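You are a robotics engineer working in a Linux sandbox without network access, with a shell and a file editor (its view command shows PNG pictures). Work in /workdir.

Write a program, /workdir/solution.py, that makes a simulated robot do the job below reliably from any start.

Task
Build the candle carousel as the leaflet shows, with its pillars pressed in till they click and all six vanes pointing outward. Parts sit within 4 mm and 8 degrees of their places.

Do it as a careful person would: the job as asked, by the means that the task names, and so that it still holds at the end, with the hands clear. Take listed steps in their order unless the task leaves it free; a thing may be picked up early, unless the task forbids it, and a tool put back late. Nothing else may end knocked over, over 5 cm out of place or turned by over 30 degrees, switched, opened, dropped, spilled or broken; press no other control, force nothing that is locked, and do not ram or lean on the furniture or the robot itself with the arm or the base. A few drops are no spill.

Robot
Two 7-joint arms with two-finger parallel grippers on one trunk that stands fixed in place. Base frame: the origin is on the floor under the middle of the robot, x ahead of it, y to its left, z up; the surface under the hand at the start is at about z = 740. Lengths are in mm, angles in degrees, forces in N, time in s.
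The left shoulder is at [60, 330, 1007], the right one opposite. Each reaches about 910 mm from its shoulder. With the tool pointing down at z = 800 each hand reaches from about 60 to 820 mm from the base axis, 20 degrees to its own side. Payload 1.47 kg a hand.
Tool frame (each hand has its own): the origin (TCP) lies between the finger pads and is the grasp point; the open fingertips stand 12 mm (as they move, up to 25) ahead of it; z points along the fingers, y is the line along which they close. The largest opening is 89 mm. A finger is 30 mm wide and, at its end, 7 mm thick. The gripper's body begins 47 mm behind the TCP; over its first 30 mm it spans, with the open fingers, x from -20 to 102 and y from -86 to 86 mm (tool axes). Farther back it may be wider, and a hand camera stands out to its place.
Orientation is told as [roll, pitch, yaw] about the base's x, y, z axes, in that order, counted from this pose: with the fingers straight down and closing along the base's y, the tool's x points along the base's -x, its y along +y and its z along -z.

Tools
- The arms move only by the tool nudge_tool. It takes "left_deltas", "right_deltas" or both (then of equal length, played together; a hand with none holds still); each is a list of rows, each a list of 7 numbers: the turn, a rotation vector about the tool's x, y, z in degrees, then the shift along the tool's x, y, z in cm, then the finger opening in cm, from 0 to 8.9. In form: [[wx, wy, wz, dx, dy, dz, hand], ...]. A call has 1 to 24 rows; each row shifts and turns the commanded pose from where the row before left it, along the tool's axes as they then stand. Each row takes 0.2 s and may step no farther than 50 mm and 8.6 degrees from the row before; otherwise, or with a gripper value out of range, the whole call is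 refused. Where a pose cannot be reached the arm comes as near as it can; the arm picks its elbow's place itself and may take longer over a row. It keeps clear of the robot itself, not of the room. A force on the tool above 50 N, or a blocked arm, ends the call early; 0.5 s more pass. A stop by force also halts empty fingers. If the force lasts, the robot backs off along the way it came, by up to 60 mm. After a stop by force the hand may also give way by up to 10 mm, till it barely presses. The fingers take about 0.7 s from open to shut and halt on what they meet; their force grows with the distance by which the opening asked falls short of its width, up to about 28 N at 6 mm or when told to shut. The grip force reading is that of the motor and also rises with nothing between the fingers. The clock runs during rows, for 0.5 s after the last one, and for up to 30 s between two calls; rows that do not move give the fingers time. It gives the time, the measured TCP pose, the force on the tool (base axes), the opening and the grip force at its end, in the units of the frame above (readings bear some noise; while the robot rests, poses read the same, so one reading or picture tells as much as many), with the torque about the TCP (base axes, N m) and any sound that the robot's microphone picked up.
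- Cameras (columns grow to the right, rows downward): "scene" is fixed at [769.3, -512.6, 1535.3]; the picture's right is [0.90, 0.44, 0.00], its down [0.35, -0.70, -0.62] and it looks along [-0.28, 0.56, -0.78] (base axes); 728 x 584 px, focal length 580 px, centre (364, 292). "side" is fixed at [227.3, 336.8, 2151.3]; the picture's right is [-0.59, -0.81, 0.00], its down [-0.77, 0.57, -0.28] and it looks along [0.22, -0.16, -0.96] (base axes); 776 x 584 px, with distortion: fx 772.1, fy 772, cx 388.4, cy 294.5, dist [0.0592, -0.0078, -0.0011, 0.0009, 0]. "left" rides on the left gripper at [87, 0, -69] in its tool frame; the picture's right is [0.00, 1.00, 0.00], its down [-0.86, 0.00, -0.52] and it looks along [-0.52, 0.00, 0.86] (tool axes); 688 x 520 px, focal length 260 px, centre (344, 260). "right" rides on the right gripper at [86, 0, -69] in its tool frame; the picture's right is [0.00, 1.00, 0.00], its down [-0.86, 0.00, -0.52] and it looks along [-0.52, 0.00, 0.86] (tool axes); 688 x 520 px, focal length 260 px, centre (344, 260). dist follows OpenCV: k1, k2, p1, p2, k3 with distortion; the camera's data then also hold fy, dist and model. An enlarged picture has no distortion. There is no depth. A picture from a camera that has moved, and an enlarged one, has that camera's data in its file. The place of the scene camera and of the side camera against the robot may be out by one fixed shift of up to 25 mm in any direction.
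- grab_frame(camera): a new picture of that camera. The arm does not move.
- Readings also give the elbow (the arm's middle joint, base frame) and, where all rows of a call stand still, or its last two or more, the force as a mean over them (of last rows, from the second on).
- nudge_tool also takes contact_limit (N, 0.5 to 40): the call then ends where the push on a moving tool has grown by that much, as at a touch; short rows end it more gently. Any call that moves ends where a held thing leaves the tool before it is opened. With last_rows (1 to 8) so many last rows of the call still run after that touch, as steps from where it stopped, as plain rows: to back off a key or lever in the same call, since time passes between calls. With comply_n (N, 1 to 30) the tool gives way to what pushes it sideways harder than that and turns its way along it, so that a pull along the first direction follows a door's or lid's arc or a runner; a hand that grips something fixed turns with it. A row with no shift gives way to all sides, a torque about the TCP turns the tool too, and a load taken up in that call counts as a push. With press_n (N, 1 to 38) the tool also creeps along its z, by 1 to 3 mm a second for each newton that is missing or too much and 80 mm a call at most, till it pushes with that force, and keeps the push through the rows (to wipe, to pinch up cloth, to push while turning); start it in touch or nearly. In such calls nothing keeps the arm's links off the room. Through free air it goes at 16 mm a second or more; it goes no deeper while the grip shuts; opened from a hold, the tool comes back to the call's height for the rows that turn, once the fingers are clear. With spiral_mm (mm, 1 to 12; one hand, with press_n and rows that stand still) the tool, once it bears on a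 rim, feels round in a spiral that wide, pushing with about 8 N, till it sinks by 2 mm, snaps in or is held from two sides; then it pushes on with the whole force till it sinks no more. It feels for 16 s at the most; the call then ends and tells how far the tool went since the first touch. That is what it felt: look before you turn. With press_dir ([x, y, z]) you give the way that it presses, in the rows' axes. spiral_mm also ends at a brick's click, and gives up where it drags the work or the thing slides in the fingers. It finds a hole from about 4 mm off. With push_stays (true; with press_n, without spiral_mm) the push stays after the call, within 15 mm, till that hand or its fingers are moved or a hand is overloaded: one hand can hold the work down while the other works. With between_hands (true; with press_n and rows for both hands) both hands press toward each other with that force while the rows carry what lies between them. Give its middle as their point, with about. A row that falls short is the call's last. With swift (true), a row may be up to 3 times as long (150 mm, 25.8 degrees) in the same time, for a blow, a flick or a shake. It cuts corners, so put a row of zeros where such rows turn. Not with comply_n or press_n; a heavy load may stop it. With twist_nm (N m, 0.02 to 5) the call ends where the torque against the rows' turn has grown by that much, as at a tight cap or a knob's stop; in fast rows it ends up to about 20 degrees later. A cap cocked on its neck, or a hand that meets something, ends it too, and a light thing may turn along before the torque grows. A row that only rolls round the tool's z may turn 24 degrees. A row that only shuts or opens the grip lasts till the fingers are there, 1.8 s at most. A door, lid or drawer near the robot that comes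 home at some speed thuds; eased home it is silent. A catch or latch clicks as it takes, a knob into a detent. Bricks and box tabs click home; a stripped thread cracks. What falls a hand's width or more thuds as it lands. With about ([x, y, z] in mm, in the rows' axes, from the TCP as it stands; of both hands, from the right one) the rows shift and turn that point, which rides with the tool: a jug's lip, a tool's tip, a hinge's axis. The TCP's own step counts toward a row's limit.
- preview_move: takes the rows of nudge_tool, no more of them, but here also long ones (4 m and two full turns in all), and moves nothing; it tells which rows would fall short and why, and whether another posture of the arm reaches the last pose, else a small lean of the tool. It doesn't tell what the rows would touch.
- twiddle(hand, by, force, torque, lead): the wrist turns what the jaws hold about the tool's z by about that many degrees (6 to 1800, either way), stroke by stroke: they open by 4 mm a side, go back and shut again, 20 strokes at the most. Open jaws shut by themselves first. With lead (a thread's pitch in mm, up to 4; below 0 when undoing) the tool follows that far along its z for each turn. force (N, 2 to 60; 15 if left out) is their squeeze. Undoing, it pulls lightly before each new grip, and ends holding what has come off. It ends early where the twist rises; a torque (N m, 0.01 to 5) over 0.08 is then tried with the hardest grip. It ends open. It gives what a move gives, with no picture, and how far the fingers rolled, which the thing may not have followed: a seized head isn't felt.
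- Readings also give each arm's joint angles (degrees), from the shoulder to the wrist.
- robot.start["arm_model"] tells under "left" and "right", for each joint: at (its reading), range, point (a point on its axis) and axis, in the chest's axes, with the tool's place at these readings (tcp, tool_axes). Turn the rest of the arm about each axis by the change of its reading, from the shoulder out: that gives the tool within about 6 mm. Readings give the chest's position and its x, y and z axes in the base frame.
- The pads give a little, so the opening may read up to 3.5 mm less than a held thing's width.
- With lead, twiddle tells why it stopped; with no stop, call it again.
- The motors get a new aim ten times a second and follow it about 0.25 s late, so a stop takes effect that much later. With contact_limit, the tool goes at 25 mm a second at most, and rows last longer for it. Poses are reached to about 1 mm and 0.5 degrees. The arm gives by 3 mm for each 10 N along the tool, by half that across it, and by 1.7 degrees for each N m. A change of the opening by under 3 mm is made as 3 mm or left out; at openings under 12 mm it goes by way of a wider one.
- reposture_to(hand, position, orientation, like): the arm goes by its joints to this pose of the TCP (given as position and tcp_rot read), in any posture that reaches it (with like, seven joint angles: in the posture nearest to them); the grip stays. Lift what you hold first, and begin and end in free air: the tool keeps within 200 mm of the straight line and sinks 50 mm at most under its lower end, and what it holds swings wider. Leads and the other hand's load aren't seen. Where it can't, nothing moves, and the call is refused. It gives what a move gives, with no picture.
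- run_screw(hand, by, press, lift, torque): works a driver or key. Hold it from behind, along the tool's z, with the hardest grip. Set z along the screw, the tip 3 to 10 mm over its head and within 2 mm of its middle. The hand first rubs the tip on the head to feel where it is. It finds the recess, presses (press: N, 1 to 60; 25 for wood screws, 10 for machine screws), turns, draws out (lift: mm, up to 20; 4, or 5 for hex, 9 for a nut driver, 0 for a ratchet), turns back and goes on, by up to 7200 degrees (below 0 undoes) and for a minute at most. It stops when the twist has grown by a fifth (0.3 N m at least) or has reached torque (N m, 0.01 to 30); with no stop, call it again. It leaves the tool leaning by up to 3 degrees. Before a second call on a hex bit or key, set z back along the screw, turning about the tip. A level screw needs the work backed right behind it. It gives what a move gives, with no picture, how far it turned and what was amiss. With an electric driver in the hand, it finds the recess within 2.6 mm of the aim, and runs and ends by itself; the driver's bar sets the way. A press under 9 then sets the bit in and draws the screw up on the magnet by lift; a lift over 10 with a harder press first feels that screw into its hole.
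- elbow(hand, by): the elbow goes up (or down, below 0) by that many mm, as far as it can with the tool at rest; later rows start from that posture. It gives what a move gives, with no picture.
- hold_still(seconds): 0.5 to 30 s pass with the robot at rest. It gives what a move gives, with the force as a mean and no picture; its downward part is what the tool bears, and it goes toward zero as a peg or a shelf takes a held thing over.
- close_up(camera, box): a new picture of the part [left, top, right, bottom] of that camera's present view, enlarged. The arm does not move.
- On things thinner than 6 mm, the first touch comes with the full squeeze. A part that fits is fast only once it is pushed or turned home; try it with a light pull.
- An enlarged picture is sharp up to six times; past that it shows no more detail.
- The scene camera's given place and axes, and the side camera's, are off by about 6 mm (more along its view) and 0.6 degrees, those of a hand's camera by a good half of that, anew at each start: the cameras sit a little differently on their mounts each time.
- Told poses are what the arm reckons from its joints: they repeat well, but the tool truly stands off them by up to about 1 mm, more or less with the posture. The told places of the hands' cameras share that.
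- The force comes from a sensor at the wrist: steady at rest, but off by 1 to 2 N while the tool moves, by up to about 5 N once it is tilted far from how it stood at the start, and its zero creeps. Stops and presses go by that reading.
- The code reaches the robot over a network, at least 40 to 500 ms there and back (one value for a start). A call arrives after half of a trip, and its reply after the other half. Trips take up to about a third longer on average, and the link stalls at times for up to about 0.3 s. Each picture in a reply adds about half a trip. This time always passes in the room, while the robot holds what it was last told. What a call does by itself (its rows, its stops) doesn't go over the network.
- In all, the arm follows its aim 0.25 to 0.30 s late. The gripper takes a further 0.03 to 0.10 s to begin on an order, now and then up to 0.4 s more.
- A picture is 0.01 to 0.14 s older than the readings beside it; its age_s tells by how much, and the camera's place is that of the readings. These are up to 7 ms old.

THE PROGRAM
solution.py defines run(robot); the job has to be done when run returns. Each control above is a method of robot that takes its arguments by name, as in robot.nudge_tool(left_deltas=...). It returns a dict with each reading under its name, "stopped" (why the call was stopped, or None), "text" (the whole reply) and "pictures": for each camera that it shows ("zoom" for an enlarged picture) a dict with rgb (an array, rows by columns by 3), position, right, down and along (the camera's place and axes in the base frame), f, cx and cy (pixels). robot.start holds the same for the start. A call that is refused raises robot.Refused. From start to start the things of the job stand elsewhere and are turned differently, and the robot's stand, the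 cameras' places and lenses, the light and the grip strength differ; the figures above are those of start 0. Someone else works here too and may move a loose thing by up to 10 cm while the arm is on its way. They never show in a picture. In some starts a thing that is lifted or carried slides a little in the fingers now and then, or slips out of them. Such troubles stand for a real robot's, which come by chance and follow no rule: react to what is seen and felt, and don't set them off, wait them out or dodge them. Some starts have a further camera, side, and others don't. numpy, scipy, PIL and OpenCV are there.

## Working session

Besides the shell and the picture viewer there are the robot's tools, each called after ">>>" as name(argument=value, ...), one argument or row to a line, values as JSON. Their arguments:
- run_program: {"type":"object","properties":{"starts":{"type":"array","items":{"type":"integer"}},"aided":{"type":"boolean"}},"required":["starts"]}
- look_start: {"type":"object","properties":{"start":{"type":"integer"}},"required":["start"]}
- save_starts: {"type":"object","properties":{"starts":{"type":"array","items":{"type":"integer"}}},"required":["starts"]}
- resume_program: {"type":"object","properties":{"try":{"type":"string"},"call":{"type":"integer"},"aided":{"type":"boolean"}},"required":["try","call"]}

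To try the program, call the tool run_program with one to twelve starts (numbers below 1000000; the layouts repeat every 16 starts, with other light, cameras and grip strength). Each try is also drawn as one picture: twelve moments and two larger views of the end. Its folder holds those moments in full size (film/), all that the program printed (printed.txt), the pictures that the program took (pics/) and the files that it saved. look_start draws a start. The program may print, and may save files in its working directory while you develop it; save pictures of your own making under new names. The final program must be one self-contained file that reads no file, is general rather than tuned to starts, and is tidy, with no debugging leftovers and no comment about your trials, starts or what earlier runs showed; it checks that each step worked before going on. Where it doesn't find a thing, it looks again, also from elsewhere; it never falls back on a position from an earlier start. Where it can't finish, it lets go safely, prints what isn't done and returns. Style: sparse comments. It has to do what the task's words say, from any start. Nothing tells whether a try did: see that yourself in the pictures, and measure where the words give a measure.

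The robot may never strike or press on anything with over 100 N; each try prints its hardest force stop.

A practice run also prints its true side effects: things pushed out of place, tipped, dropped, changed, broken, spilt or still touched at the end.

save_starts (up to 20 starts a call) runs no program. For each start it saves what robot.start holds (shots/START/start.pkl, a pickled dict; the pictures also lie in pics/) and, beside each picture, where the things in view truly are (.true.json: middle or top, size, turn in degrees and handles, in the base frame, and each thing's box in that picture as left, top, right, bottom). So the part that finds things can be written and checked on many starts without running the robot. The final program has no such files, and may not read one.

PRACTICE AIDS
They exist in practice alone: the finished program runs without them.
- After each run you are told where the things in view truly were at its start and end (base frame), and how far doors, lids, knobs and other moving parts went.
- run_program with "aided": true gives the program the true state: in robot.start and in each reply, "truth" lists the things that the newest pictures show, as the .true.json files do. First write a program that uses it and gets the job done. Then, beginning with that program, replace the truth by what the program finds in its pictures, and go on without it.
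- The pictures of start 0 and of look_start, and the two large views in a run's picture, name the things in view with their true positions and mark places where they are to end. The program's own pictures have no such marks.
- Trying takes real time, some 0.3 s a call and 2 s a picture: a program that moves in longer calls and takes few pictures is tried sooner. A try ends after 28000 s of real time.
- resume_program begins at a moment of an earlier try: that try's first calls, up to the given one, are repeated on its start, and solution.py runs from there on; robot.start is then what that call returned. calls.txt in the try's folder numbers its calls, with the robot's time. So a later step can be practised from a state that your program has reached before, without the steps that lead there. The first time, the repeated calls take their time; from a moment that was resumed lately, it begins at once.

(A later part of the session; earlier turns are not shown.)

```bash
cd /workdir; cat src/80_grasps.py; cat src/85_steps.py
```

```text
# ---------------------------------------------------------------- choosing grasps

Grasp = namedtuple("Grasp", "arm tool width cost")
Route = namedtuple("Route", "cost first second meeting seat", defaults=[None] * 4)
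NO_ROUTE = Route(np.inf)
HOVER = 45.0
APPROACH = np.array([0.0, 10, 22, 34, HOVER])


def opening_for(width, letting_go=False):
    return np.maximum(width + (4.5 if letting_go else 9.0), 14.0)


def cheapest(routes):
    return min([NO_ROUTE, *routes], key=lambda route: route.cost)


def round_pinch(width, low, high, anchors, cost=0.0):
    return np.eye(4), width, np.outer(np.linspace(low, high, 12), Z), np.outer(anchors, Z), cost


class Grasps:
    """Tool poses in a shape's frame, a row for each kind and a column for each turn about its axis.

    A pinch is a frame whose y axis the fingers close along, the width there, the points that the pads can touch,
    the points to aim at and an extra cost. In its seat, the shape may be turned by any multiple of `period` columns.
    """

    def __init__(self, shape, *pinches, period=1):
        self.shape, self.period = shape, period
        found = [self.pinched(*pinch) for pinch in pinches]
        tools, self.widths, self.costs = map(np.concatenate, zip(*found))
        self.pinch = np.repeat(np.arange(len(found)), [len(entry[0]) for entry in found])
        _, self.typical, self.attitude = np.unique(tools[:, :3, :3].round(2) + 0, axis=0, return_index=True, return_inverse=True)
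        self.tools = upright(np.zeros(3), np.arange(0, 360, 360 if shape is VANE else 15)) @ tools[:, None]

    def pinched(self, frame, width, patch, anchors, extra):
        shape, end = self.shape, tip(width)
        slants, flips = [*range(0, 360, 15), -7, 7], (0, 180) if shape is VANE else [0]
        sides = (-11, -7, -3, 0, 3, 7, 11) if width == 12 or shape is TOADSTOOL else (-8, 0, 8)
        anchor, slant, flip, depth, side = grid(range(len(anchors)), slants, flips, (2.5, 5, 8, 12, 18), sides).T
        tools = frame @ pose(turn(Y, slant) @ DOWN @ turn(Z, flip), anchors[anchor.astype(int)]) @ pose(p=np.c_[side, 0 * side, depth - end])
        on_pad = apply(inv(tools) @ frame, patch)
        inner = np.minimum(15.5 - np.abs(on_pad[..., 0]), 20 - np.abs(on_pad[..., 2] - end + 20))
        shares = (inner > 0) / ((inner > 0).sum(1, keepdims=True) + 1e-9)
        centre = np.einsum("nk,nkj->nj", shares, on_pad)
        spread = np.sqrt(np.sum(shares * np.sum((on_pad - centre[:, None]) ** 2, 2), 1))
        cost = extra + 5 * np.exp(-inner.max(1) / 4) + 3 * np.exp(-spread / 1.6) + (centre[:, 0] / 12) ** 2
        cost += (norm(apply(inv(tools), shape.middle) - centre, axis=1) / 70) ** 2
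        keep = np.flatnonzero((inner.max(1) > 3) & (spread > 0.9))
        wide = opening_for(width)
        tests = [(width + 1.6, 0, shape.sparse, 0.3), (width + 1.6, 0, shape.cloud[::2], 0.3)]
        for opening, back, points, least in tests + [(wide, back, shape.sparse, 2) for back in APPROACH[1:]]:
            gaps = box_distance(gripper_boxes(opening), apply(inv(backed(tools[keep], back)), points))
            keep = keep[gaps.min(1) > least]
        gaps = shape.distance(apply(backed(tools[keep], tip(wide) - end), gripper_points(wide)), 3.0)
        keep = keep[gaps.min(1) > 1.5]
        keep = keep[cost[keep] < cost[keep].min() + 4]
        return tools[keep], np.full(len(keep), width), cost[keep]


@cache
def grasps_of(shape):
    post_points = grid((-5, -2.5, 0, 2.5, 5), [0], np.arange(1.5, 20, 2))
    blade_points = np.array([(x, 0, y * (4 + 0.25 * x)) for x in range(12, 67, 4) for y in (-0.9, -0.45, 0, 0.45, 0.9)])
    across = BLADE @ upright(np.zeros(3), 90.0)
    pinches = {
        TURNTABLE: [round_pinch(5.0, 70, 144, (85, 110, 130)), round_pinch(14.0, 14, 60, (35, 50), 1)],
        TOADSTOOL: [round_pinch(24.0, 23.8, 29.3, [26]), round_pinch(15.0, 0, 5, [2], 1.5)],
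        PILLAR: [round_pinch(16.0, 92, 105, [98]), round_pinch(14.4, 34, 56, [45], 0.7), round_pinch(16.0, 0, 14, [7], 1)],
        PLATE: [round_pinch(24.0, 8, 22, [13, 15])],
        CANDLE: [round_pinch(13.8, 1, 67, (10, 30, 45, 58))],
        HUB: [round_pinch(18.0, 12, 29, (18, 22))],
        VANE: [(np.eye(4), 12.0, post_points, np.outer((9, 14), Z), 0),
               (across, 12.0, apply(inv(across), post_points[:, (1, 0, 2)]), np.outer((9.7, 7.7), Z), 0.5),
               (BLADE @ pose(turn(X, 90.0)), 2.0, blade_points, np.array([(32, 0, 0), (48, 0, 0), (58, 0, 0), (52, 0, 8), (52, 0, -8)]), 1.5)],
    }[shape]
    return Grasps(shape, *pinches, period=6 if shape is PLATE else 1)


def slant_of_view(tools, point):
    return between(point - apply(tools, EYE), -Z)


def strain_of(arm, tools, point, easy_lean=35.0, least=6.0):
    """How awkward tool poses are to reach and to look from; inf where they are out of the question."""
    lean, cost = between(tools[:, :3, 2], -Z), np.full(len(tools), np.inf)
    slant, ok = slant_of_view(tools, point), lean < 2.1 * easy_lean
    if ok.any():
        cost[ok] = arm.kin.best(tools[ok], least)[0]
    for trouble in arm.troubles:
        distance, angle = apart(tools, trouble)
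        cost += 6 * np.exp(-(distance / 70) ** 2 - (angle / 35) ** 2)
    return cost + (lean / easy_lean) ** 2 + (np.maximum(slant - 1.6 * easy_lean, 0) / 13) ** 2 + (np.maximum(25 - slant, 0) / 20) ** 2


def tightness(gap):
    return np.where(gap > 0.3, 8 * np.exp(-np.abs(gap) / 2.6), np.inf)


def crowding_of(arm, tools, opening, things, rise, point):
    """The cost of what stands near the gripper as it comes in and rises with the part, or hides the point."""
    cost, ok = np.zeros(len(tools)), np.arange(len(tools))
    for way, slack in ((tools, 0), (backed(tools, 14), 0), (shifted(tools, rise / 2 * Z), 0), (backed(tools, 32), 1),
                       (backed(tools, HOVER), 3), (shifted(tools, rise * Z), 2)):
        cost[ok] = np.maximum(cost[ok], tightness(arm.world.gaps(way[ok], opening, things, 12.0) - slack))
        ok = ok[np.isfinite(cost[ok])]
        if not len(ok):
            return cost
    way = np.concatenate([tools[ok], backed(tools[ok], HOVER), shifted(tools[ok], rise * Z)])
    gap = arm.link_gaps(way, things, arm.other.home)
    cost[ok] += (np.where(gap > 12, 2 * np.exp(-np.abs(gap) / 20), np.inf) + 0.15 * arm.kin.best(way)[0]).reshape(3, -1).sum(0)
    eyes, shares = apply(tools[ok], EYE)[:, None] + rise * Z, np.linspace(0.05, 0.8, 24)
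    sight = arm.world.distance(eyes + (point + rise / 2 * Z - eyes) * shares[:, None], things, 12.0) / shares
    cost[ok] += 3 * ramp(sight.min(1), 14, 2)
    return cost


class Costs:
    """What each grasp costs an arm to take a part where it is, or to leave it at a seat.

    The costs are estimates from the fingertips alone, till they are settled.
    """

    def __init__(self, arm, part, seat=None, rise=25.0):
        self.arm, self.rise, self.grasps = arm, rise, grasps_of(part.shape)
        at, grasps = part.pose if seat is None else seat, self.grasps
        self.things = [t for t in arm.world.standing(part) if norm(t.middle - at[:3, 3]) < t.shape.radius + 700]
        self.tools, self.openings = at @ grasps.tools, opening_for(grasps.widths, seat is not None)
        typical = self.tools[grasps.typical]
        self.middle = apply(at, part.shape.middle)
        strains = strain_of(arm, typical.reshape(-1, 4, 4), self.middle, least=-15)
        self.values = 0.8 + strains.reshape(typical.shape[:2])[grasps.attitude]
        near = [t for t in self.things if norm(t.middle - self.middle) < t.shape.radius + part.shape.radius + 30]
        for opening in np.unique(self.openings):
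            ok = np.isfinite(self.values) & (self.openings == opening)[:, None]
            tips = grid((-15.4, 15.4), (-opening / 2 - 7, -opening / 2, opening / 2, opening / 2 + 7), [tip(opening)])
            self.values[ok] += tightness(arm.world.distance(apply(self.tools[ok], tips), near, 12.0).min(1, initial=12))
        self.known = np.isinf(self.values)

    def settle(self, rows, columns):
        rows, columns = np.unique(np.array([rows, columns], int), axis=1)
        for opening in np.unique(self.openings[rows]):
            new = ~self.known[rows, columns] & (self.openings[rows] == opening)
            at = rows[new], columns[new]
            if new.any():
                crowding = crowding_of(self.arm, self.tools[at], opening, self.things, self.rise, self.middle)
                self.values[at] = strain_of(self.arm, self.tools[at], self.middle) + crowding
                self.known[at] = True

    def twins(self):
        """For each grasp, the column of the cheapest one that seats the part in the same way."""
        rows, period = len(self.values), self.grasps.period
        best = self.values.reshape(rows, -1, period).argmin(1) * period + np.arange(period)
        return np.tile(best, self.values.shape[1] // period)

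    def usable(self, most, rounds=4):
        """For each pinch, a spread of grasps that are known to be free."""
        grasps, rng, found = self.grasps, np.random.default_rng(0), []
        for pinch in np.unique(grasps.pinch):
            rows = np.flatnonzero(grasps.pinch == pinch)
            for _ in range(rounds):
                columns = self.values[rows].argmin(1)
                total = grasps.costs[rows] + self.values[rows, columns] + 4 * rng.random(len(rows))
                some = np.argsort(np.where(self.known[rows, columns], np.inf, total))[:2 * most]
                self.settle(rows[some], columns[some])
            values = np.where(self.known, self.values, np.inf)[rows]
            total, attitude = grasps.costs[rows] + values.min(1), grasps.attitude[rows]
            crowd = ((attitude[:, None] == attitude) & (total[:, None] > total)).sum(1)
            found += [Grasp(self.arm, grasps.tools[rows[i], values[i].argmin()], grasps.widths[rows[i]], total[i])
                      for i in np.argsort(total + 0.7 * crowd)[:most] if np.isfinite(total[i])]
        return found


def direct(pick, place, limit):
    """The cheapest grasp with which one hand both takes the part and seats it."""
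    grasps = pick.grasps
    for rounds in range(100):
        twins = place.twins()
        total = grasps.costs[:, None] + pick.values + np.take_along_axis(place.values, twins, 1)
        doubt = 0.04 * rounds * (~pick.known + 1.0 * ~np.take_along_axis(place.known, twins, 1))
        rows, columns = np.unravel_index(np.argsort(total + doubt, axis=None)[:60], total.shape)
        i, k = rows[0], columns[0]
        if total[i, k] >= limit:
            break
        if pick.known[i, k] and place.known[i, twins[i, k]]:
            return Route(total[i, k], Grasp(pick.arm, grasps.tools[i, k], grasps.widths[i], total[i, k]))
        pick.settle(rows, columns)
        free = np.isfinite(pick.values[rows, columns])
        place.settle(rows[free], twins[rows, columns][free])
    return NO_ROUTE


def hands_gap(mine, my_opening, theirs, their_opening, dense=False):
    return box_distance(gripper_boxes(my_opening), apply(inv(mine) @ theirs, gripper_points(their_opening, dense))).min(-1)


def clear_of_each_other(one, two):
    """The least gap between two grippers on one part, as each opens and draws back."""
    gaps = []
    for a, b in ((one, two), (two, one)):
        way = backed(a.tool, APPROACH)
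        for opening, tools in ((opening_for(a.width), way), (a.width, way[:1])):
            gaps += [*hands_gap(tools, opening, b.tool, b.width, True), *hands_gap(b.tool, b.width, tools, opening, True)]
    return min(gaps)


def meeting(shape, giver, taker, world):
    """The cost of the best pose in the air for passing the part, and that pose."""
    turns = pose(Rotation.random(1500, random_state=0).as_matrix())
    turns = turns @ pose(p=-shape.middle)
    gives, takes = (turns @ grasp.tool for grasp in (giver, taker))
    lean = sum((between(t[:, :3, 2], -Z) / 50) ** 2 - 2 * t[:, 1, 2] * -np.sign(g.arm.home[1, 3]) for t, g in ((gives, giver), (takes, taker)))
    turns = turns[np.argsort(lean)[:70]]
    spots = grid(max(world.low[0] + 110, 400) + np.array([0, 90]), (-150, 0, 150), world.table + np.array([130, 210, 290]))
    risk = (spots[:, 2] - world.table) / 120 + 2 * (norm((spots - world.all(BASE)[0].middle)[:, :2], axis=1) < 150)
    poses, things = shifted(turns[None], spots[:, None]).reshape(-1, 4, 4), world.standing()
    cost = np.repeat(risk, len(turns)) + sum(strain_of(g.arm, poses @ g.tool, apply(poses, shape.middle), 55.0) for g in (giver, taker))
    for i in np.argsort(cost)[:min(60, np.isfinite(cost).sum())]:
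        ways = [backed(poses[i] @ g.tool, np.array([0.0, 110])) for g in (giver, taker)]
        if all(np.isfinite(g.arm.kin.best(way)[0]).all() and world.gaps(way, 35.0, things).min() > 20
               and g.arm.link_gaps(way, things, other[0], True).min() > 5 for g, way, other in zip((giver, taker), ways, ways[::-1])):
            return cost[i], poses[i]
    return np.inf, None


def handover(givers, place, world):
    """The cheapest way for the other hand to take the part over and seat it."""
    grasps, best = place.grasps, NO_ROUTE
    turns = upright(np.zeros(3), np.arange(0, grasps.tools.shape[1], max(grasps.period, 3)) * 15.0)
    takers = [grasp._replace(tool=twist @ grasp.tool) for grasp in place.usable(30) for twist in turns]
    pairs = []
    for giver in givers:
        for width in np.unique(grasps.widths):
            some = [t for t in takers if t.width == width and t.tool[:3, 2] @ giver.tool[:3, 2] < 0.05]
            if some:
                tools = np.array([t.tool for t in some])
                gaps = np.minimum(hands_gap(giver.tool, giver.width, tools, opening_for(width)), hands_gap(tools, opening_for(width), giver.tool, giver.width))
                pairs += [(giver.cost + t.cost + (between(t.tool[:3, 2], giver.tool[:3, 2]) / 75) ** 2 + 9 * np.exp(-gap / 4), giver, t)
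                          for t, gap in zip(some, gaps) if gap > 4]
    tried = []
    for _, giver, taker in sorted(pairs, key=lambda pair: pair[0])[:300]:
        relation = inv(giver.tool) @ taker.tool
        if len(tried) < (4 if best.first else 14) and all(apart(relation, other)[1] > 25 for other in tried):
            gap = clear_of_each_other(giver, taker)
            if gap > 3:
                tried.append(relation)
                cost, at = meeting(grasps.shape, giver, taker, world)
                total = 5 + giver.cost + taker.cost + 0.5 * cost + 9 * np.exp(-gap / 4)
                best = cheapest([best, Route(total, giver, taker, at)])
    return best


def seating(arm, parent, seats):
    """The cheapest of the seats for the part as it is held, turned about its axis as its shape allows."""
    shape = arm.held.shape
    twists = upright(np.zeros(3), np.arange(0, 360, {VANE: 360, PLATE: 90}.get(shape, 7.5)))
    options = (np.array(seats)[:, None] @ twists).reshape(-1, 4, 4)
    tools, middles = parent.pose @ options @ inv(arm.hold), apply(parent.pose @ options, shape.middle)
    cost, opening = strain_of(arm, tools, middles), opening_for(arm.grasp.width, True)
    for some in np.split(np.arange(len(tools)), len(seats)):
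        ok = some[np.isfinite(cost[some])]
        if len(ok):
            cost[ok] += crowding_of(arm, tools[ok], opening, arm.world.standing(), STEP_OF[shape].depth + 14, middles[ok[0]])
    return Route(cost.min(), seat=options[cost.argmin()])


def pressing(arms, part, top):
    """The arm and the tool pose that best put shut fingertips on the top of a part."""
    tools = tool_pose([[*top, *polar(lean, a)[:2], yaw] for lean in (0, 8, 15) for a in range(0, 360, 45 if lean else 360) for yaw in range(0, 360, 20)])
    tools, options = backed(tools, tip(0)), []
    for arm in arms:
        distance, angle = apart(tools, arm.tool)
        cost = strain_of(arm, tools, top) + (between(tools[:, :3, 2], -Z) / 9) ** 2 + distance / 200 + angle / 90
        some = np.argsort(cost)[:25]
        cost = cost[some] + crowding_of(arm, tools[some], 2.0, arm.world.standing(part), 25.0, top)
        options.append((cost.min(), arm, tools[some[cost.argmin()]]))
    cost, arm, tool = min(options, key=lambda option: option[0])
    if np.isinf(cost):
        raise Setback("no way to press on the %s" % part.shape.name)
    return arm, tool


def free_spots(arm, radius, count):
    """Level patches of the table or a board within the arm's reach, and how awkward each is."""
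    world = arm.world
    spots = grid(np.arange(world.low[0], 850, 25), np.arange(world.low[1], world.high[1], 25), [0])
    rings = spots[:, None] + polar(radius + 15, np.arange(0, 360, 30.0))
    floor = world.relief()(rings)
    spots[:, 2] = floor.max(1)
    level = (np.ptp(floor, axis=1) < 1) & np.all((rings[..., :2] > world.low + 25) & (rings[..., :2] < world.high), (1, 2))
    over = spots + np.array([10, 60])[:, None, None] * Z
    things = [t for t in world.standing() if t.shape is not BOARD]
    room = np.min([t.shape.distance(apply(inv(t.pose), over), 300.0) for t in things], (0, 1)) - radius
    awkward = 4 * np.exp(-np.abs(room) / 50) + (norm(spots - (450, 0.4 * arm.kin.shoulder[1], world.table), axis=1) / 250) ** 2
    usable = np.flatnonzero(level & (room > 5) & (norm(spots - arm.kin.shoulder, axis=1) < 790))
    best = usable[np.argsort(awkward[usable])[:count]]
    return spots[best], awkward[best]


def resting_place(arm):
    """A pose for the held part: best lying on a free patch with its top toward the shoulder, else where it was."""
    part, shape = arm.held, arm.held.shape
    twists = upright(np.zeros(3), np.arange(0, 360, 360 if shape is VANE else 5))
    rests = (np.array(shape.lying)[:, None] @ twists).reshape(-1, 4, 4)
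    as_held = pose(part.pose[:3, :3])
    as_held = shifted(as_held, -apply(as_held, shape.corners)[:, 2].min() * Z)
    rests = np.r_[rests[np.argsort(between((rests @ inv(arm.hold))[:, :3, 2], -Z))[:3]], [as_held]]
    rests = shifted(rests, -apply(rests, shape.middle) * (1, 1, 0))
    spots, awkward = free_spots(arm, shape.radius, 20)
    spot, yaw, rest = grid(range(len(spots)), range(0, 360, 20), range(len(rests))).astype(int).T
    back = part.origin @ upright(np.zeros(3), np.arange(0, 360, 360 / (shape.order or 18)))
    poses = np.r_[upright(spots[spot], yaw) @ rests[rest], back]
    tools, middles = poses @ inv(arm.hold), apply(poses, shape.middle)
    cost = np.r_[awkward[spot] + 8 * (rest == len(rests) - 1), np.full(len(back), 16.0)] + strain_of(arm, tools, middles)
    cost += 2 * (1 - np.sum(poses[:, :3, 2] * unit(arm.kin.shoulder - middles), 1))
    opening, things = opening_for(arm.grasp.width, True), arm.world.standing()
    for i in np.r_[np.argsort(cost)[:150], np.arange(len(spot), len(poses))]:
        if np.isfinite(cost[i]) and crowding_of(arm, tools[i, None], opening, things, 35.0, middles[i])[0] < 12:
            return poses[i]
    raise Setback("no place to set the %s down" % shape.name)


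# ---------------------------------------------------------------- the leaflet's steps

# A shape, the shape that it sits on, its seats there, how far it goes down from the first touch, and how high it may
# stop and still count as in. A rotor tips under a peg that lands beside the hole, which leaves less slack.
Step = namedtuple("Step", "shape parent seats depth slack", defaults=[3.0])
STEPS = [
    Step(TURNTABLE, BASE, [pose(p=2 * Z)], 14.0),
    Step(TOADSTOOL, TURNTABLE, pose(p=polar(29, TOADSTOOL_ANGLES, 12)), 8.7, 1.0),
    Step(PILLAR, BASE, pose(p=polar(PILLAR_RING, PILLAR_ANGLES)), 12.0),
    Step(PLATE, BASE, [pose(p=105 * Z)], 42.0),
    Step(CANDLE, BASE, pose(p=polar(CUP_RING, CUP_ANGLES)), 16.0),
    Step(HUB, BASE, [pose(p=135 * Z)], 12.0),
    Step(VANE, HUB, upright(polar(30, VANE_ANGLES, 12), VANE_ANGLES), 10.7, 0.5),
]
STEP_OF = {step.shape: step for step in STEPS}
# After these steps, all parts of these shapes are looked over once more.
REVIEWS = {PILLAR: (TOADSTOOL, PILLAR), VANE: (CANDLE, VANE)}
```

```bash
cd /workdir; ls runs/024_start52/pics | grep png | awk -F_ '$1>=740 && $1<=830' | tr '\n' ' '; cat mont.py; sed -n '715,760p' runs/024_start52/calls.txt | tr '\n' ';'
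```

```text
745_zoom.png 750_zoom.png 756_zoom.png 761_zoom.png 766_zoom.png 770_zoom.png 774_zoom.png 780_zoom.png 788_zoom.png 795_zoom.png 807_zoom.png 813_zoom.png 824_zoom.png import sys,cv2,numpy as np,glob
# mont.py out cols scale files...
out,cols,sc=sys.argv[1],int(sys.argv[2]),float(sys.argv[3])
ims=[cv2.imread(f) for f in sys.argv[4:]]
H=max(i.shape[0] for i in ims);W=max(i.shape[1] for i in ims)
H,W=int(H*sc),int(W*sc)
rows=(len(ims)+cols-1)//cols
o=np.zeros((rows*H,cols*W,3),np.uint8)
for k,(i,f) in enumerate(zip(ims,sys.argv[4:])):
    i=cv2.resize(i,(int(i.shape[1]*sc),int(i.shape[0]*sc)),interpolation=cv2.INTER_AREA if sc<1 else cv2.INTER_CUBIC)
    cv2.putText(i,f.split('/')[-1][:-4],(3,14),0,0.45,(0,255,255),1)
    o[k//cols*H:k//cols*H+i.shape[0],k%cols*W:k%cols*W+i.shape[1]]=i
cv2.imwrite(out,o)
715 1440.2 s elbow;716 1440.5 s preview_move;717 1446.1 s nudge_tool;718 1447.9 s nudge_tool;719 1449.0 s hold_still;720 1449.2 s close_up;721 1455.2 s nudge_tool;722 1456.7 s nudge_tool;723 1458.8 s nudge_tool;724 1460.3 s preview_move;725 1465.8 s nudge_tool;726 1468.3 s nudge_tool;727 1469.4 s hold_still;728 1469.6 s close_up;729 1469.9 s preview_move;730 1473.9 s nudge_tool;731 1475.3 s hold_still;732 1477.0 s nudge_tool;733 1478.1 s hold_still;734 1478.2 s close_up;735 1483.0 s nudge_tool;736 1484.1 s nudge_tool;737 1485.2 s nudge_tool;738 1487.8 s nudge_tool;739 1489.0 s hold_still;740 1489.2 s preview_move;741 1493.3 s nudge_tool;742 1493.7 s preview_move;743 1499.2 s nudge_tool;744 1500.4 s nudge_tool;745 1501.5 s hold_still;746 1501.6 s close_up;747 1502.8 s preview_move;748 1508.4 s nudge_tool;749 1511.8 s nudge_tool;750 1513.3 s nudge_tool;751 1514.4 s hold_still;752 1514.6 s close_up;753 1515.3 s preview_move;754 1520.8 s nudge_tool;755 1523.4 s nudge_tool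;756 1530.0 s nudge_tool;757 1531.2 s nudge_tool;758 1532.3 s hold_still;759 1537.2 s nudge_tool;760 1538.3 s nudge_tool;
```

```bash
cd /workdir; P=runs/024_start52/pics; python3 mont.py v/a.png 3 0.75 $P/780_zoom.png $P/788_zoom.png $P/795_zoom.png $P/807_zoom.png $P/813_zoom.png $P/824_zoom.png; cat $P/807_zoom.json; echo; cat $P/813_zoom.json; echo; cat $P/824_zoom.json; echo; grep -n "close_up\|grab" runs/024_start52/calls.txt | tail -42 | tr '\n' ';'; ls $P | grep png | tail -42 | tr '\n' ' '
```

```text
{"position": [681.3, -13.1, 1100.2], "right": [0.6715, -0.741, 0.003], "down": [-0.7401, -0.6708, -0.0472], "along": [0.0369, 0.0295, -0.9988], "f": 583.9, "cx": 341.8, "cy": 166.7, "age_s": 0.044}
{"position": [553.4, -361.7, 1151.7], "right": [-0.6408, 0.5458, 0.54], "down": [0.6549, 0.0215, 0.7554], "along": [0.4007, 0.8377, -0.3712], "f": 622.4, "cx": 477.0, "cy": 546.4, "age_s": 0.033}
{"position": [667.5, -23.1, 1085.3], "right": [0.6784, -0.7346, 0.0103], "down": [-0.7342, -0.6784, -0.0264], "along": [0.0263, 0.0104, -0.9996], "f": 579.6, "cx": 344.0, "cy": 216.5, "age_s": 0.034}
667:667 1357.7 s close_up;675:675 1375.0 s close_up;678:678 1378.5 s close_up;686:686 1392.8 s close_up;690:690 1400.2 s close_up;696:696 1408.2 s close_up;701:701 1413.9 s close_up;706:706 1420.0 s close_up;710:710 1424.7 s close_up;714:714 1429.8 s close_up;720:720 1449.2 s close_up;728:728 1469.6 s close_up;734:734 1478.2 s close_up;746:746 1501.6 s close_up;752:752 1514.6 s close_up;763:763 1541.8 s close_up;769:769 1553.8 s close_up;774:774 1560.0 s close_up;778:778 1565.0 s close_up;782:782 1570.8 s close_up;789:789 1584.5 s close_up;793:793 1588.8 s close_up;797:797 1595.7 s close_up;801:801 1600.0 s close_up;805:805 1606.8 s close_up;809:809 1611.1 s close_up;814:814 1619.7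 s grab_frame;820:820 1627.5 s grab_frame;826:826 1636.4 s close_up;831:831 1648.8 s close_up;835:835 1655.1 s close_up;841:841 1663.5 s close_up;845:845 1668.4 s close_up;849:849 1672.1 s close_up;855:855 1705.4 s close_up;859:859 1709.9 s close_up;864:864 1718.6 s close_up;868:868 1723.5 s close_up;872:872 1730.2 s close_up;876:876 1734.5 s close_up;880:880 1741.3 s close_up;884:884 1744.8 s close_up;726_zoom.png 734_zoom.png 737_zoom.png 745_zoom.png 750_zoom.png 756_zoom.png 761_zoom.png 766_zoom.png 770_zoom.png 774_zoom.png 780_zoom.png 788_zoom.png 795_zoom.png 807_zoom.png 813_zoom.png 824_zoom.png 831_zoom.png 836_zoom.png 840_zoom.png 844_zoom.png 851_zoom.png 855_zoom.png 859_zoom.png 863_zoom.png 867_zoom.png 871_zoom.png 876_left.png 882_right.png 889_zoom.png 894_zoom.png 898_zoom.png 904_zoom.png 908_zoom.png 912_zoom.png 918_zoom.png 922_zoom.png 927_zoom.png 932_zoom.png 936_zoom.png 940_zoom.png 944_zoom.png 948_zoom.png 
```

View /workdir/v/a.png

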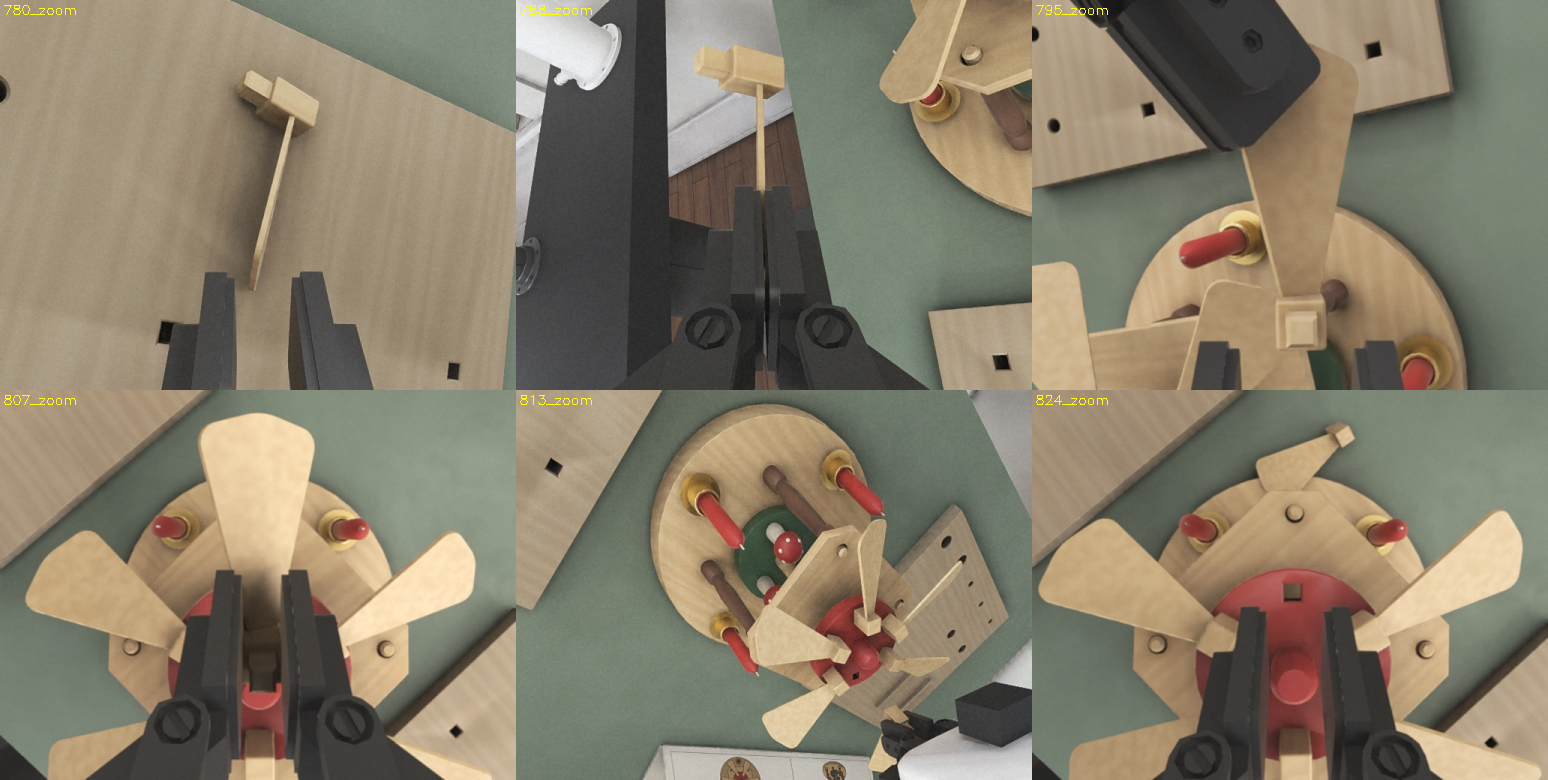

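```bash
cd /workdir; cat src/88_eyes.py; cat src/50_arm.py
```

```text
# ---------------------------------------------------------------- keeping the picture of the table up to date

class Eyes:
    def __init__(self, arms, world):
        self.arms, self.world, self.base, self.height, self.ready = arms, world, None, None, False
        self.cameras = {arm: Camera(arm) for arm in arms}

    def snap(self, arm, *things, border=10.0):
        return self.cameras[arm].snap(np.concatenate([apply(t.pose, t.shape.sparse) for t in things]), border)

    def views(self, point, distance, radius, count, arm=None, varied=False):
        """Pictures of a place from several sides, by default with the hand on that side."""
        pictures = []
        for hand in [arm] if arm else sorted(self.arms, key=lambda a: norm(a.kin.shoulder - point)):
            if hand.held or hand.other.held:
                continue
            hand.other.park()
            for i in range(count):
                try:
                    self.cameras[hand].go_to_view(point, distance + 90 * varied * (i % 2), pictures, varied)
                except Setback:
                    continue
                pictures.append(self.cameras[hand].snap(point + polar(radius, np.arange(0, 360, 30.0))))
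            if len(pictures) >= min(2, count):
                break
        return pictures

    def overview(self, shift):
        world, pictures = self.world, []
        for arm, side in zip(self.arms, (1, -1)):
            arm.travel(tool_pose([400 + shift, 200 * side, 1080 + shift, 0, -10, 10 * side]))
            arm.fingers(WIDE_OPEN)
            pictures.append(self.cameras[arm].whole())
        world.low, world.high = Plan(pictures, world.table).bounds()
        world.things = [t for t in world.things if self.ready and t.shape not in (BOARD, LEAFLET)]
        plan = Plan(pictures, world.table + BOARD_TOP)
        for shape in (BASE, BOARD, BOARD, LEAFLET)[self.ready:]:
            thing = (Plan(pictures, world.table) if shape is LEAFLET else plan).place(shape, world)
            if thing.quality > (1.3 if shape is BASE else 0.4):
                world.things.append(thing)
        if not world.all(BASE):
            raise Setback("the base was not seen")
        self.base = world.all(BASE)[0]
        return pictures

    def survey(self, shift):
        """Finds the base, the boards, the leaflet and the loose parts; the first time, it calibrates the cameras."""
        world = self.world
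        wide, close, areas = self.overview(shift), [], []
        boards = sorted(world.all(BOARD), key=lambda board: -board.middle[1])
        world.things += [Thing(CLUTTER, board.pose) for board in boards]
        try:
            for arm, own, board in zip(self.arms, wide, boards + [None] * 2):
                if not self.ready:
                    close += self.views(self.base.pose[:3, 3], 230, 120, 5, arm, varied=True)
                if board:
                    areas.append((board.middle, [own] + self.views(board.middle, 430, 235, 3)))
        finally:
            world.things = [t for t in world.things if t.parent or t.shape in (BASE, BOARD, LEAFLET)]
        if not self.ready:
            calibrate(self.base, close)
            self.height, self.ready = self.base.pose[2, 3], True
        everything = [picture for _, pictures in areas for picture in pictures]
        world.low, world.high = Plan(wide + everything, world.table).bounds()
        for thing in world.all(BOARD, LEAFLET):
            fit([thing], everything, world, (10, 10, 0.1), (0.01, 0.01, 4), 10)
        for picture in everything:
            register(picture, world.all(BASE, BOARD), world)
        self.find_parts(areas)

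    def find_parts(self, areas):
        """Takes the clear finds first, so that a doubtful one cannot claim what belongs to another part."""
        for least in (0.7, 0.5):
            for shape in (PLATE, TURNTABLE, HUB, CANDLE, TOADSTOOL, PILLAR, VANE):
                for centre, pictures in areas[::-1] if shape in (PILLAR, VANE) else areas:
                    if self.lacking(shape):
                        Search(shape, pictures, self.world).find(self.lacking(shape), centre[:2], 320, least)

    def lacking(self, shape):
        return len(STEP_OF[shape].seats) - len(self.world.all(shape))

    def hunt(self, shape, near=None):
        """Looks for lacking parts round the place where one was last seen or, without that, all over the table."""
        world = self.world
        if near is None:
            spots = grid(world.low[0] + np.array([140, 400]), np.linspace(world.low[1] + 170, world.high[1] - 150, 4), [world.table])
            looks = [(spot, 430, 240, 3) for spot in sorted(spots, key=lambda spot: norm(spot - self.base.middle))]
        else:
            looks = [(np.r_[near[:2], world.table + BOARD_TOP], *size) for size in ((330, 160, 2), (430, 240, 3))]
        for spot, *size in looks:
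            pictures = self.views(spot, *size) if self.lacking(shape) else []
            for picture in pictures:
                register(picture, world.all(BASE, BOARD), world)
            if pictures:
                Search(shape, pictures, world).find(self.lacking(shape), spot[:2], 260, 0.6)

    def fixtures(self):
        """The base and what sits on it, without the rotors' loads."""
        return [t for t in self.world.family(self.base) if t is self.base or t.parent is self.base]

    def follow_carousel(self, pictures):
        """Brings the base and all that sits on it into line with the pictures; says whether they were found there."""
        world, base = self.world, self.base
        base.pose = upright((*base.pose[:2, 3], self.height), heading(base.pose[:3, 0]))
        rotors = [t for t in world.all(TURNTABLE) + world.all(HUB) if t.parent]
        for rotor in rotors:
            rotor.seat = upright(STEP_OF[rotor.shape].seats[0][:3, 3], heading(rotor.seat[:3, 0]))
        world.arrange(base)
        before = base.pose
        quality = refit(self.fixtures(), pictures, world, (1.5, 1.5, 0.6), (0.15, 0.15, 1.0), base.pose, 0.55, 4)
        debug("carousel", quality, (inv(before) @ base.pose)[:3, 3], rotvec((inv(before) @ base.pose)[:3, :3]))
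        if quality < 0.35:
            base.pose = before
        world.arrange(base)
        roofed = any(plate.parent for plate in world.all(PLATE))
        for rotor in [t for t in rotors if quality >= 0.35 and (t.shape is HUB or not roofed)]:
            before = rotor.pose #D
            align_rotor(rotor, pictures, world)
            world.arrange(rotor)
            fit_rotor(rotor, pictures, world)
            debug(rotor.shape.name, 1, (inv(before) @ rotor.pose)[:3, 3], rotvec((inv(before) @ rotor.pose)[:3, :3]))
            rotor.seat = inv(base.pose) @ rotor.pose
            world.arrange(rotor)
        return quality >= 0.35

    def find_carousel(self, arm):
        """Looks for the base afresh from high above where it stood."""
        world, base, camera = self.world, self.base, self.cameras[arm]
        pictures = []
        for _ in range(2):
            camera.go_to_view(base.pose[:3, 3], 430, pictures)
            pictures.append(camera.snap(base.middle + polar(230, np.arange(0, 360, 30.0))))
        things, world.things = world.things, world.all(BOARD)
        found = Plan(pictures, self.height).place(BASE, world)
        world.things = things
        if found.quality > 1:
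            base.pose = upright((*found.pose[:2, 3], self.height), heading(base.pose[:3, 0]))
            world.arrange(base)
            align_holes(base, pictures, world, 9)
            world.arrange(base)
            refit(world.family(base), pictures, world, (4, 4, 0.3), (0.05, 0.05, 10), base.pose)
        if not self.follow_carousel(pictures):
            raise Setback("the base was not found again")

    def expect_carousel(self, arm, pictures):
        if not self.follow_carousel(pictures):
            self.find_carousel(arm)
            raise Setback("the base has been moved")

    def follow_held(self, arm, pictures, most=np.inf):
        """Measures how the part lies in the fingers, where it may have slid down or swung.

        Says whether it was seen, with its foot no more than `most` from where it was expected.
        """
        part, start = arm.held, arm.tool @ arm.hold
        down = turn(arm.tool[:3, 1], angle_about(arm.tool[:3, 1], arm.tool[:3, 2], -Z))
        frame = pose(down @ arm.tool[:3, :3], apply(arm.tool, (tip(arm.width) - 8) * Z))
        shift, tilt = np.array([0.8, 0.35, 1.2]), np.array([0.7, 2.0, 1.0])

        def tried(at, doubt, wider=1.0):
            part.pose = at
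            return fit([part], pictures, self.world, shift * wider, tilt * wider, 2 * wider, frame) - doubt, part.pose

        found = [tried(start, 0, len(pictures))]
        for slid, swung in grid(range(0, 33, 4), (0, 8, -8, 17, -17, 28, -28) if len(pictures) > 1 else [0])[1:]:
            if max(quality for quality, _ in found) < 0.85:
                found.append(tried(frame @ pose(turn(Y, swung), slid * Z) @ inv(frame) @ start, 0.05, len(pictures)))
        quality, at = max(found, key=lambda entry: entry[0])
        if len(pictures) > 1:
            quality, at = tried(at, 0)
        change = inv(frame) @ at @ inv(start) @ frame #D
        part.pose = at #D
        debug("held", quality, change[:3, 3], rotvec(change[:3, :3]), len(pictures))
        seen = quality > 0.45 and norm(apply(at - start, part.shape.foot)) < most
        if seen:
            arm.hold = inv(arm.tool) @ at
        part.pose = arm.tool @ arm.hold
        return seen

    def side_view(self, arm, before):
        """A picture, if one can be had, that the other hand takes of a held part and of what lies under it."""
        helper, part = arm.other, arm.held
        try:
            self.cameras[helper].go_to_view(apply(part.pose, part.shape.foot), 280, before, slants=(44, 62))
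            pictures = [self.snap(helper, part, self.base)]
            register(pictures[0], self.fixtures(), self.world)
        except Setback:
            pictures = []
        helper.park()
        return pictures

    def measure(self, part, pictures):
        """How well a part is seen near its seat, its pose there, and whether that is within bounds."""
        seat = part.pose
        quality = refit([part], pictures, self.world, (0.6, 0.6, 2.5), (2.5, 2.5, 2.5), seat, 0.6, 5)
        found, part.pose = part.pose, seat
        off = inv(seat) @ found
        debug("check", quality, off[:3, 3], rotvec(off[:3, :3]))
        return quality, found, norm(off[:2, 3]) < 3.0 and off[2, 3] < 2.8 and between(off[:3, 2], Z) < 6.5

    def confirm(self, parts, pictures):
        """Makes sure that parts sit in their seats, with a closer look at any that seems not to."""
        self.follow_carousel(pictures)
        for part in parts:
            quality, found, within = self.measure(part, pictures)
            closer = [] if quality > 0.52 and within else self.views(part.middle, 260, 110, 2)
            if closer:
                self.expect_carousel(closer[0].arm, closer)
                quality, found, within = self.measure(part, closer)
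                if quality < 0.42:
                    raise Missing(part, "a %s is not in its place" % part.shape.name)
                if not within:
                    part.parent, part.pose = None, found
                    raise Setback("a %s does not sit well" % part.shape.name)


# ---------------------------------------------------------------- moving an arm

class Arm:
    def __init__(self, robot, side, world):
        self.robot, self.side, self.world = robot, side, world
        self.kin = Kinematics(robot.start["arm_model"][side], robot.start["chest position"], robot.start["chest axes"])
        self.lens, self.tint = np.eye(4), None
        self.other, self.held, self.grasp, self.hold, self.clicks = None, None, None, None, 0
        self.read(robot.start)
        self.opening = min(self.width, WIDE_OPEN)
        self.troubles, self.rng = [], np.random.default_rng(0)

    @property
    def home(self):
        left = [min(self.world.low[0] + 300, 620), self.world.high[1] - 170, 1110, 0, -12, 100]
        return tool_pose(left if self.side == "left" else [360, -600, 1110, 0, -8, -100])

    def read(self, reply):
        self.tool = pose(Rotation.from_euler("xyz", reply[self.side + "_tcp_rot"], degrees=True).as_matrix() @ DOWN,
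                         reply[self.side + "_position"])
        self.width, self.joints = reply[self.side + "_grip_width"], np.array(reply[self.side + "_joint angles"])
        self.force = np.array(reply[self.side + "_force"])
        self.clicks += any(word in str(reply.get("heard")) for word in ("snap", "click"))
        if self.held:
            self.held.pose = self.tool @ self.hold
        return reply

    def rows(self, way):
        steps = inv(way[:-1]) @ way[1:]
        return np.c_[rotvec(steps[:, :3, :3]), steps[:, :3, 3] / 10, np.full(len(steps), self.opening / 10)].tolist()

    def nudge(self, rows, **options):
        for i in range(0, len(rows), 24):
            reply = self.read(self.robot.nudge_tool(**{self.side + "_deltas": rows[i:i + 24]}, **options))
            self.check_grip(reply)
            if reply["stopped"] or any("out of reach" in key for key in reply):
                break
        return reply

    def check_grip(self, reply):
        if self.held and self.opening == 0 and ("left the tool" in (reply["stopped"] or "") or self.width < 0.4 * self.grasp.width):
            lost, self.held.hand, self.held = self.held, None, None
            raise Missing(lost, "the %s slipped out of the fingers" % lost.shape.name)

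    def settle(self):
        self.check_grip(self.read(self.robot.hold_still(seconds=0.5)))

    def fingers(self, opening):
        self.opening = float(np.clip(opening, 0, WIDE_OPEN))
        return self.nudge(self.rows(np.array([self.tool] * 2)))

    def glide(self, *goals, step=30.0, **options):
        """Straight lines from where the tool is, with a step for each; the reply says whether a touch ended them."""
        points = np.array([coordinates(tool) for tool in (self.tool, *goals)])
        points[:, 5] = np.unwrap(points[:, 5], period=360)
        return self.nudge(self.rows(through(points, step)), **options)

    def balls(self, tools):
        """The centres of a row of balls from the fingers to the shoulder."""
        _, _, elbow, wrist = self.kin.best(tools)
        return np.stack([backed(tools, d)[:, :3, 3] for d in (5, 110, 215, 275)] + [wrist + (elbow - wrist) * s for s in (0, 0.3, 0.6, 1)]
                        + [elbow + (self.kin.shoulder - elbow) * s for s in (0.33, 0.67, 1)], 1)

    def link_gaps(self, tools, things, other, hands_meet=False):
        """The least gap of the forearm from the things, and of the arm from the other, whose tool is at `other`."""
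        mine, theirs = self.balls(tools), self.other.balls(other[None])[0]
        radii = np.array([-200 if hands_meet else 40] + [75] * 10)
        gap = (self.world.distance(mine[:, 2:7], things, 130) - (48, 52, 65, 65, 65)).min(1)
        return np.minimum(gap, (norm(mine[:, :, None] - theirs, axis=-1) - radii - radii[:, None]).min((1, 2)))

    def margins(self, way, opening=None):
        world, things = self.world, [t for t in self.world.things if t is not self.held]
        gap = np.minimum(world.gaps(way, opening or self.opening or self.width, things), self.link_gaps(way, things, self.other.tool))
        if self.held:
            gap = np.minimum(gap, world.distance(apply(way @ self.hold, self.held.shape.sparse), things).min(1))
        return gap

    def way_out(self, tool):
        """The best straight shift from a tight place to one with room all round."""
        if self.margins(tool[None])[0] > 18:
            return np.zeros(3)
        slanted = unit(polar(np.repeat((0.25, 0.6, 1.5), 8), np.arange(24) * 45.0, 1))
        shifts = np.r_[[Z, -tool[:3, 2]], slanted][:, None] * np.array([4, 9, 15, 22, 30, 39, 49, 60, 72, 85, 100, 116, 134])[:, None]
        tools = shifted(tool, shifts.reshape(-1, 3))
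        gaps = np.where(np.isfinite(self.kin.best(tools)[0]), self.margins(tools), -20).reshape(shifts.shape[:2])
        cost = np.cumsum(0.3 + 20 * np.exp(-gaps / 2), 1) + np.maximum(21 - gaps, 0) * 1.5 + 1 - unit(shifts)[..., 2]
        return shifts.reshape(-1, 3)[cost.argmin()]

    def plain_vias(self, a, b):
        for lift, s, t, upright_turn in grid((-1, 0, 30, 65, 105, 150, 200), (0, 0.3), (0, 0.3), (0, 1)):
            via = np.array([a + (b - a) * s, b + (a - b) * t])
            if lift >= 0:
                via[:, 2] = max(a[2], b[2]) + lift
            if upright_turn:
                via[:, 3:] = (*a[3:5] * 0.3, a[5]), (*b[3:5] * 0.3, b[5])
            if lift >= 0 or s == t == 0:
                yield via, 0.5 * lift - s - t + upright_turn * (2 + norm(a[3:5]) + norm(b[3:5]))

    def random_vias(self, a, b):
        """Ways round things, with the tool leaning away from the shoulder to reach farther."""
        for _ in range(250):
            via = a + (b - a) * (self.rng.random((2, 1)) * 0.5 + [[0], [0.5]])
            detour = self.rng.normal(size=(2, 6)) * (70, 70, 35, 8, 8, 25) * self.rng.random() + self.rng.uniform(0, 170) * np.eye(6)[2]
            detour[:, 3:5] += np.cross(unit(via[:, :3] - self.kin.shoulder), Z)[:, :2] * self.rng.uniform(0, 25)
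            yield via + detour, 0.2 * np.abs(detour).sum()

    def ways(self, goal, vias):
        """The ways that the arm can follow, as lists of coordinates, the short, low and easy ones first."""
        start, options, costs = coordinates(self.tool), [], []
        a, into = start + np.r_[self.way_out(self.tool), 0, 0, 0], np.r_[self.way_out(goal), 0, 0, 0]
        for extra in (0, 360, -360):
            b = coordinates(goal) + into
            b[5] = a[5] + wrapped(b[5] - a[5]) + extra
            for via, cost in vias(a, b) if abs(b[5] - a[5]) < 380 else ():
                options.append([start, a, *via, b, b - into])
                costs.append(abs(b[5] - a[5]) + cost)
        n = 30 + int(apart(self.tool, goal)[0] / 25)
        q, stray = self.kin.track(np.array([resampled(through(points, 14), n) for points in options]), self.joints)
        points = self.kin.forward(q[:, -1])[1]
        room, bend = np.minimum(q - self.kin.low, self.kin.high - q).min(-1), q[..., 3]
        stretch = np.minimum(np.minimum(bend[:, 0], bend[:, -1]), 58) - bend.min(1)
        costs += 4 * np.maximum(0, self.kin.swivel(points[:, 3], points[:, 5]) - 25) + 6 * np.maximum(0, 20 - room[:, -1])
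        costs += 3 * np.maximum(0, np.abs(q[:, -1, 4]) - 80) + 12 * np.maximum(stretch, 0)
        return [options[i] for i in np.argsort(costs) if stray[i] < 20 and room[i].min() > min(3, room[i, 0] - 1)]

    def free(self, points, margin):
        """Whether the way keeps the margin, which it may give up near its two ends."""
        way = through(points, 15.0)
        if self.margins(way[1::4] if len(way) > 8 else way).min() < min(margin, self.margins(way[[0, -1]]).min()) - 1.5:
            return False
        gap = self.margins(way)
        gone = np.r_[0, np.cumsum(np.add(*apart(way[:-1], way[1:])))]
        from_ends = np.minimum(gap[0] + 0.1 * gone, gap[-1] + 0.1 * (gone[-1] - gone))
        return np.all(gap >= np.minimum(margin, from_ends - 1.5))

    def route(self, goal):
        fast = 36.0 if self.held else 46.0
        for vias in (self.plain_vias, self.random_vias):
            options, refused = self.ways(goal, vias)[:160], []
            for margin in (20, 10):
                for i, points in enumerate(options):
                    if len(refused) < 4 and i not in refused and self.free(points[1:-1], margin):
                        way = through(points, (12, fast, fast, fast, 10))
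                        preview = self.robot.preview_move(**{self.side + "_deltas": self.rows(thinned(way, 25))})
                        if not any("fall short" in key for key in preview):
                            return way
                        refused.append(i)
        return None

    def raise_elbow(self):
        points = self.kin.forward(self.joints)[1]
        strain, _, elbow, _ = self.kin.best(self.tool[None])
        if np.isfinite(strain[0]) and self.kin.swivel(points[3], points[5]) > 14 and elbow[0, 2] > points[3, 2] + 3:
            self.check_grip(self.read(self.robot.elbow(hand=self.side, by=float(elbow[0, 2] - points[3, 2] + 3))))

    def follow(self, way):
        """Plays the way, with a pause to raise the elbow wherever it would swing out to the wall."""
        rows = self.rows(way)
        while rows:
            elbows = self.kin.forward(self.kin.track(way[None, -len(rows):], self.joints)[0][0])[1][:, 3]
            close = self.world.from_wall(elbows) < 140
            n = max(2, close.argmax()) if close.any() else 24
            reply, rows = self.nudge(rows[:n]), rows[n:]
            if reply["stopped"]:
                raise Setback("the %s hand was stopped: %s" % (self.side, reply["stopped"]))
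            if any("out of reach" in key for key in reply):
                return
            if close.any():
                self.raise_elbow()

    def unwind(self, yaw):
        """Goes by the joints to the natural posture, high over this hand's side of the table."""
        place = np.array([max(self.world.low[0] + 70, 430), 170 * np.sign(self.home[1, 3]), 1060])
        here = coordinates(self.tool)
        for lean, extra in grid((0, 1), (0, 60, -60)):
            way = self.route(tool_pose(np.r_[place, here[3:5] * lean, here[5] + extra]))
            if way is not None:
                self.follow(way)
                break
        for extra in (0, 45, -45, 90, -90, 180) if self.tool[2, 3] > 1000 else ():
            goal = tool_pose(np.r_[place, 0, 0, yaw + extra])
            if self.kin.best(goal[None])[0][0] < 1.5:
                try:
                    return self.check_grip(self.read(self.robot.reposture_to(
                        hand=self.side, position=place.tolist(), like=self.kin.natural(goal).tolist(),
                        orientation=Rotation.from_matrix(goal[:3, :3] @ DOWN).as_euler("xyz", degrees=True).tolist())))
                except self.robot.Refused:
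                    continue

    def travel(self, goal):
        unwound = False
        for _ in range(4):
            self.raise_elbow()
            twisted = abs(self.joints[4]) > 110 and self.joints[5] < 0 and not self.held and not unwound
            way = None if twisted else self.route(goal)
            if way is not None:
                self.follow(way)
                if max(apart(self.tool, goal)) < 4:
                    return
                debug("short", self.side, self.joints.round(), coordinates(self.tool).round(), coordinates(goal).round())
            elif not unwound:
                debug("unwind", self.side, self.joints.round(), coordinates(self.tool).round(), coordinates(goal).round())
                self.unwind(coordinates(goal)[5])
                unwound = True
            else:
                break
        self.troubles.append(goal)
        raise Setback("no free way for the %s hand" % self.side)

    def park(self):
        if max(apart(self.tool, self.home)) > 12:
            self.travel(self.home)
```

```bash
cd /workdir; P=runs/024_start52/pics; python3 - <<'E'
import cv2,numpy as np
P='runs/024_start52/pics/'
a=cv2.imread(P+'807_zoom.png')[200:480,230:470]
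b=cv2.imread(P+'795_zoom.png')[240:520,260:500]
c=cv2.imread(P+'813_zoom.png')[330:520,420:660]
c=cv2.copyMakeBorder(c,0,90,0,0,0)
o=np.hstack([b,a,c]);o=cv2.resize(o,None,fx=2.2,fy=2.2,interpolation=cv2.INTER_CUBIC)
o=(255*(o/255.)**0.65).astype(np.uint8)
cv2.imwrite('v/a.png',o)
E
python3 mont.py v/b.png 3 0.75 $P/756_zoom.png $P/761_zoom.png $P/766_zoom.png $P/770_zoom.png $P/774_zoom.png $P/780_zoom.png
```

```text
(no output)
```

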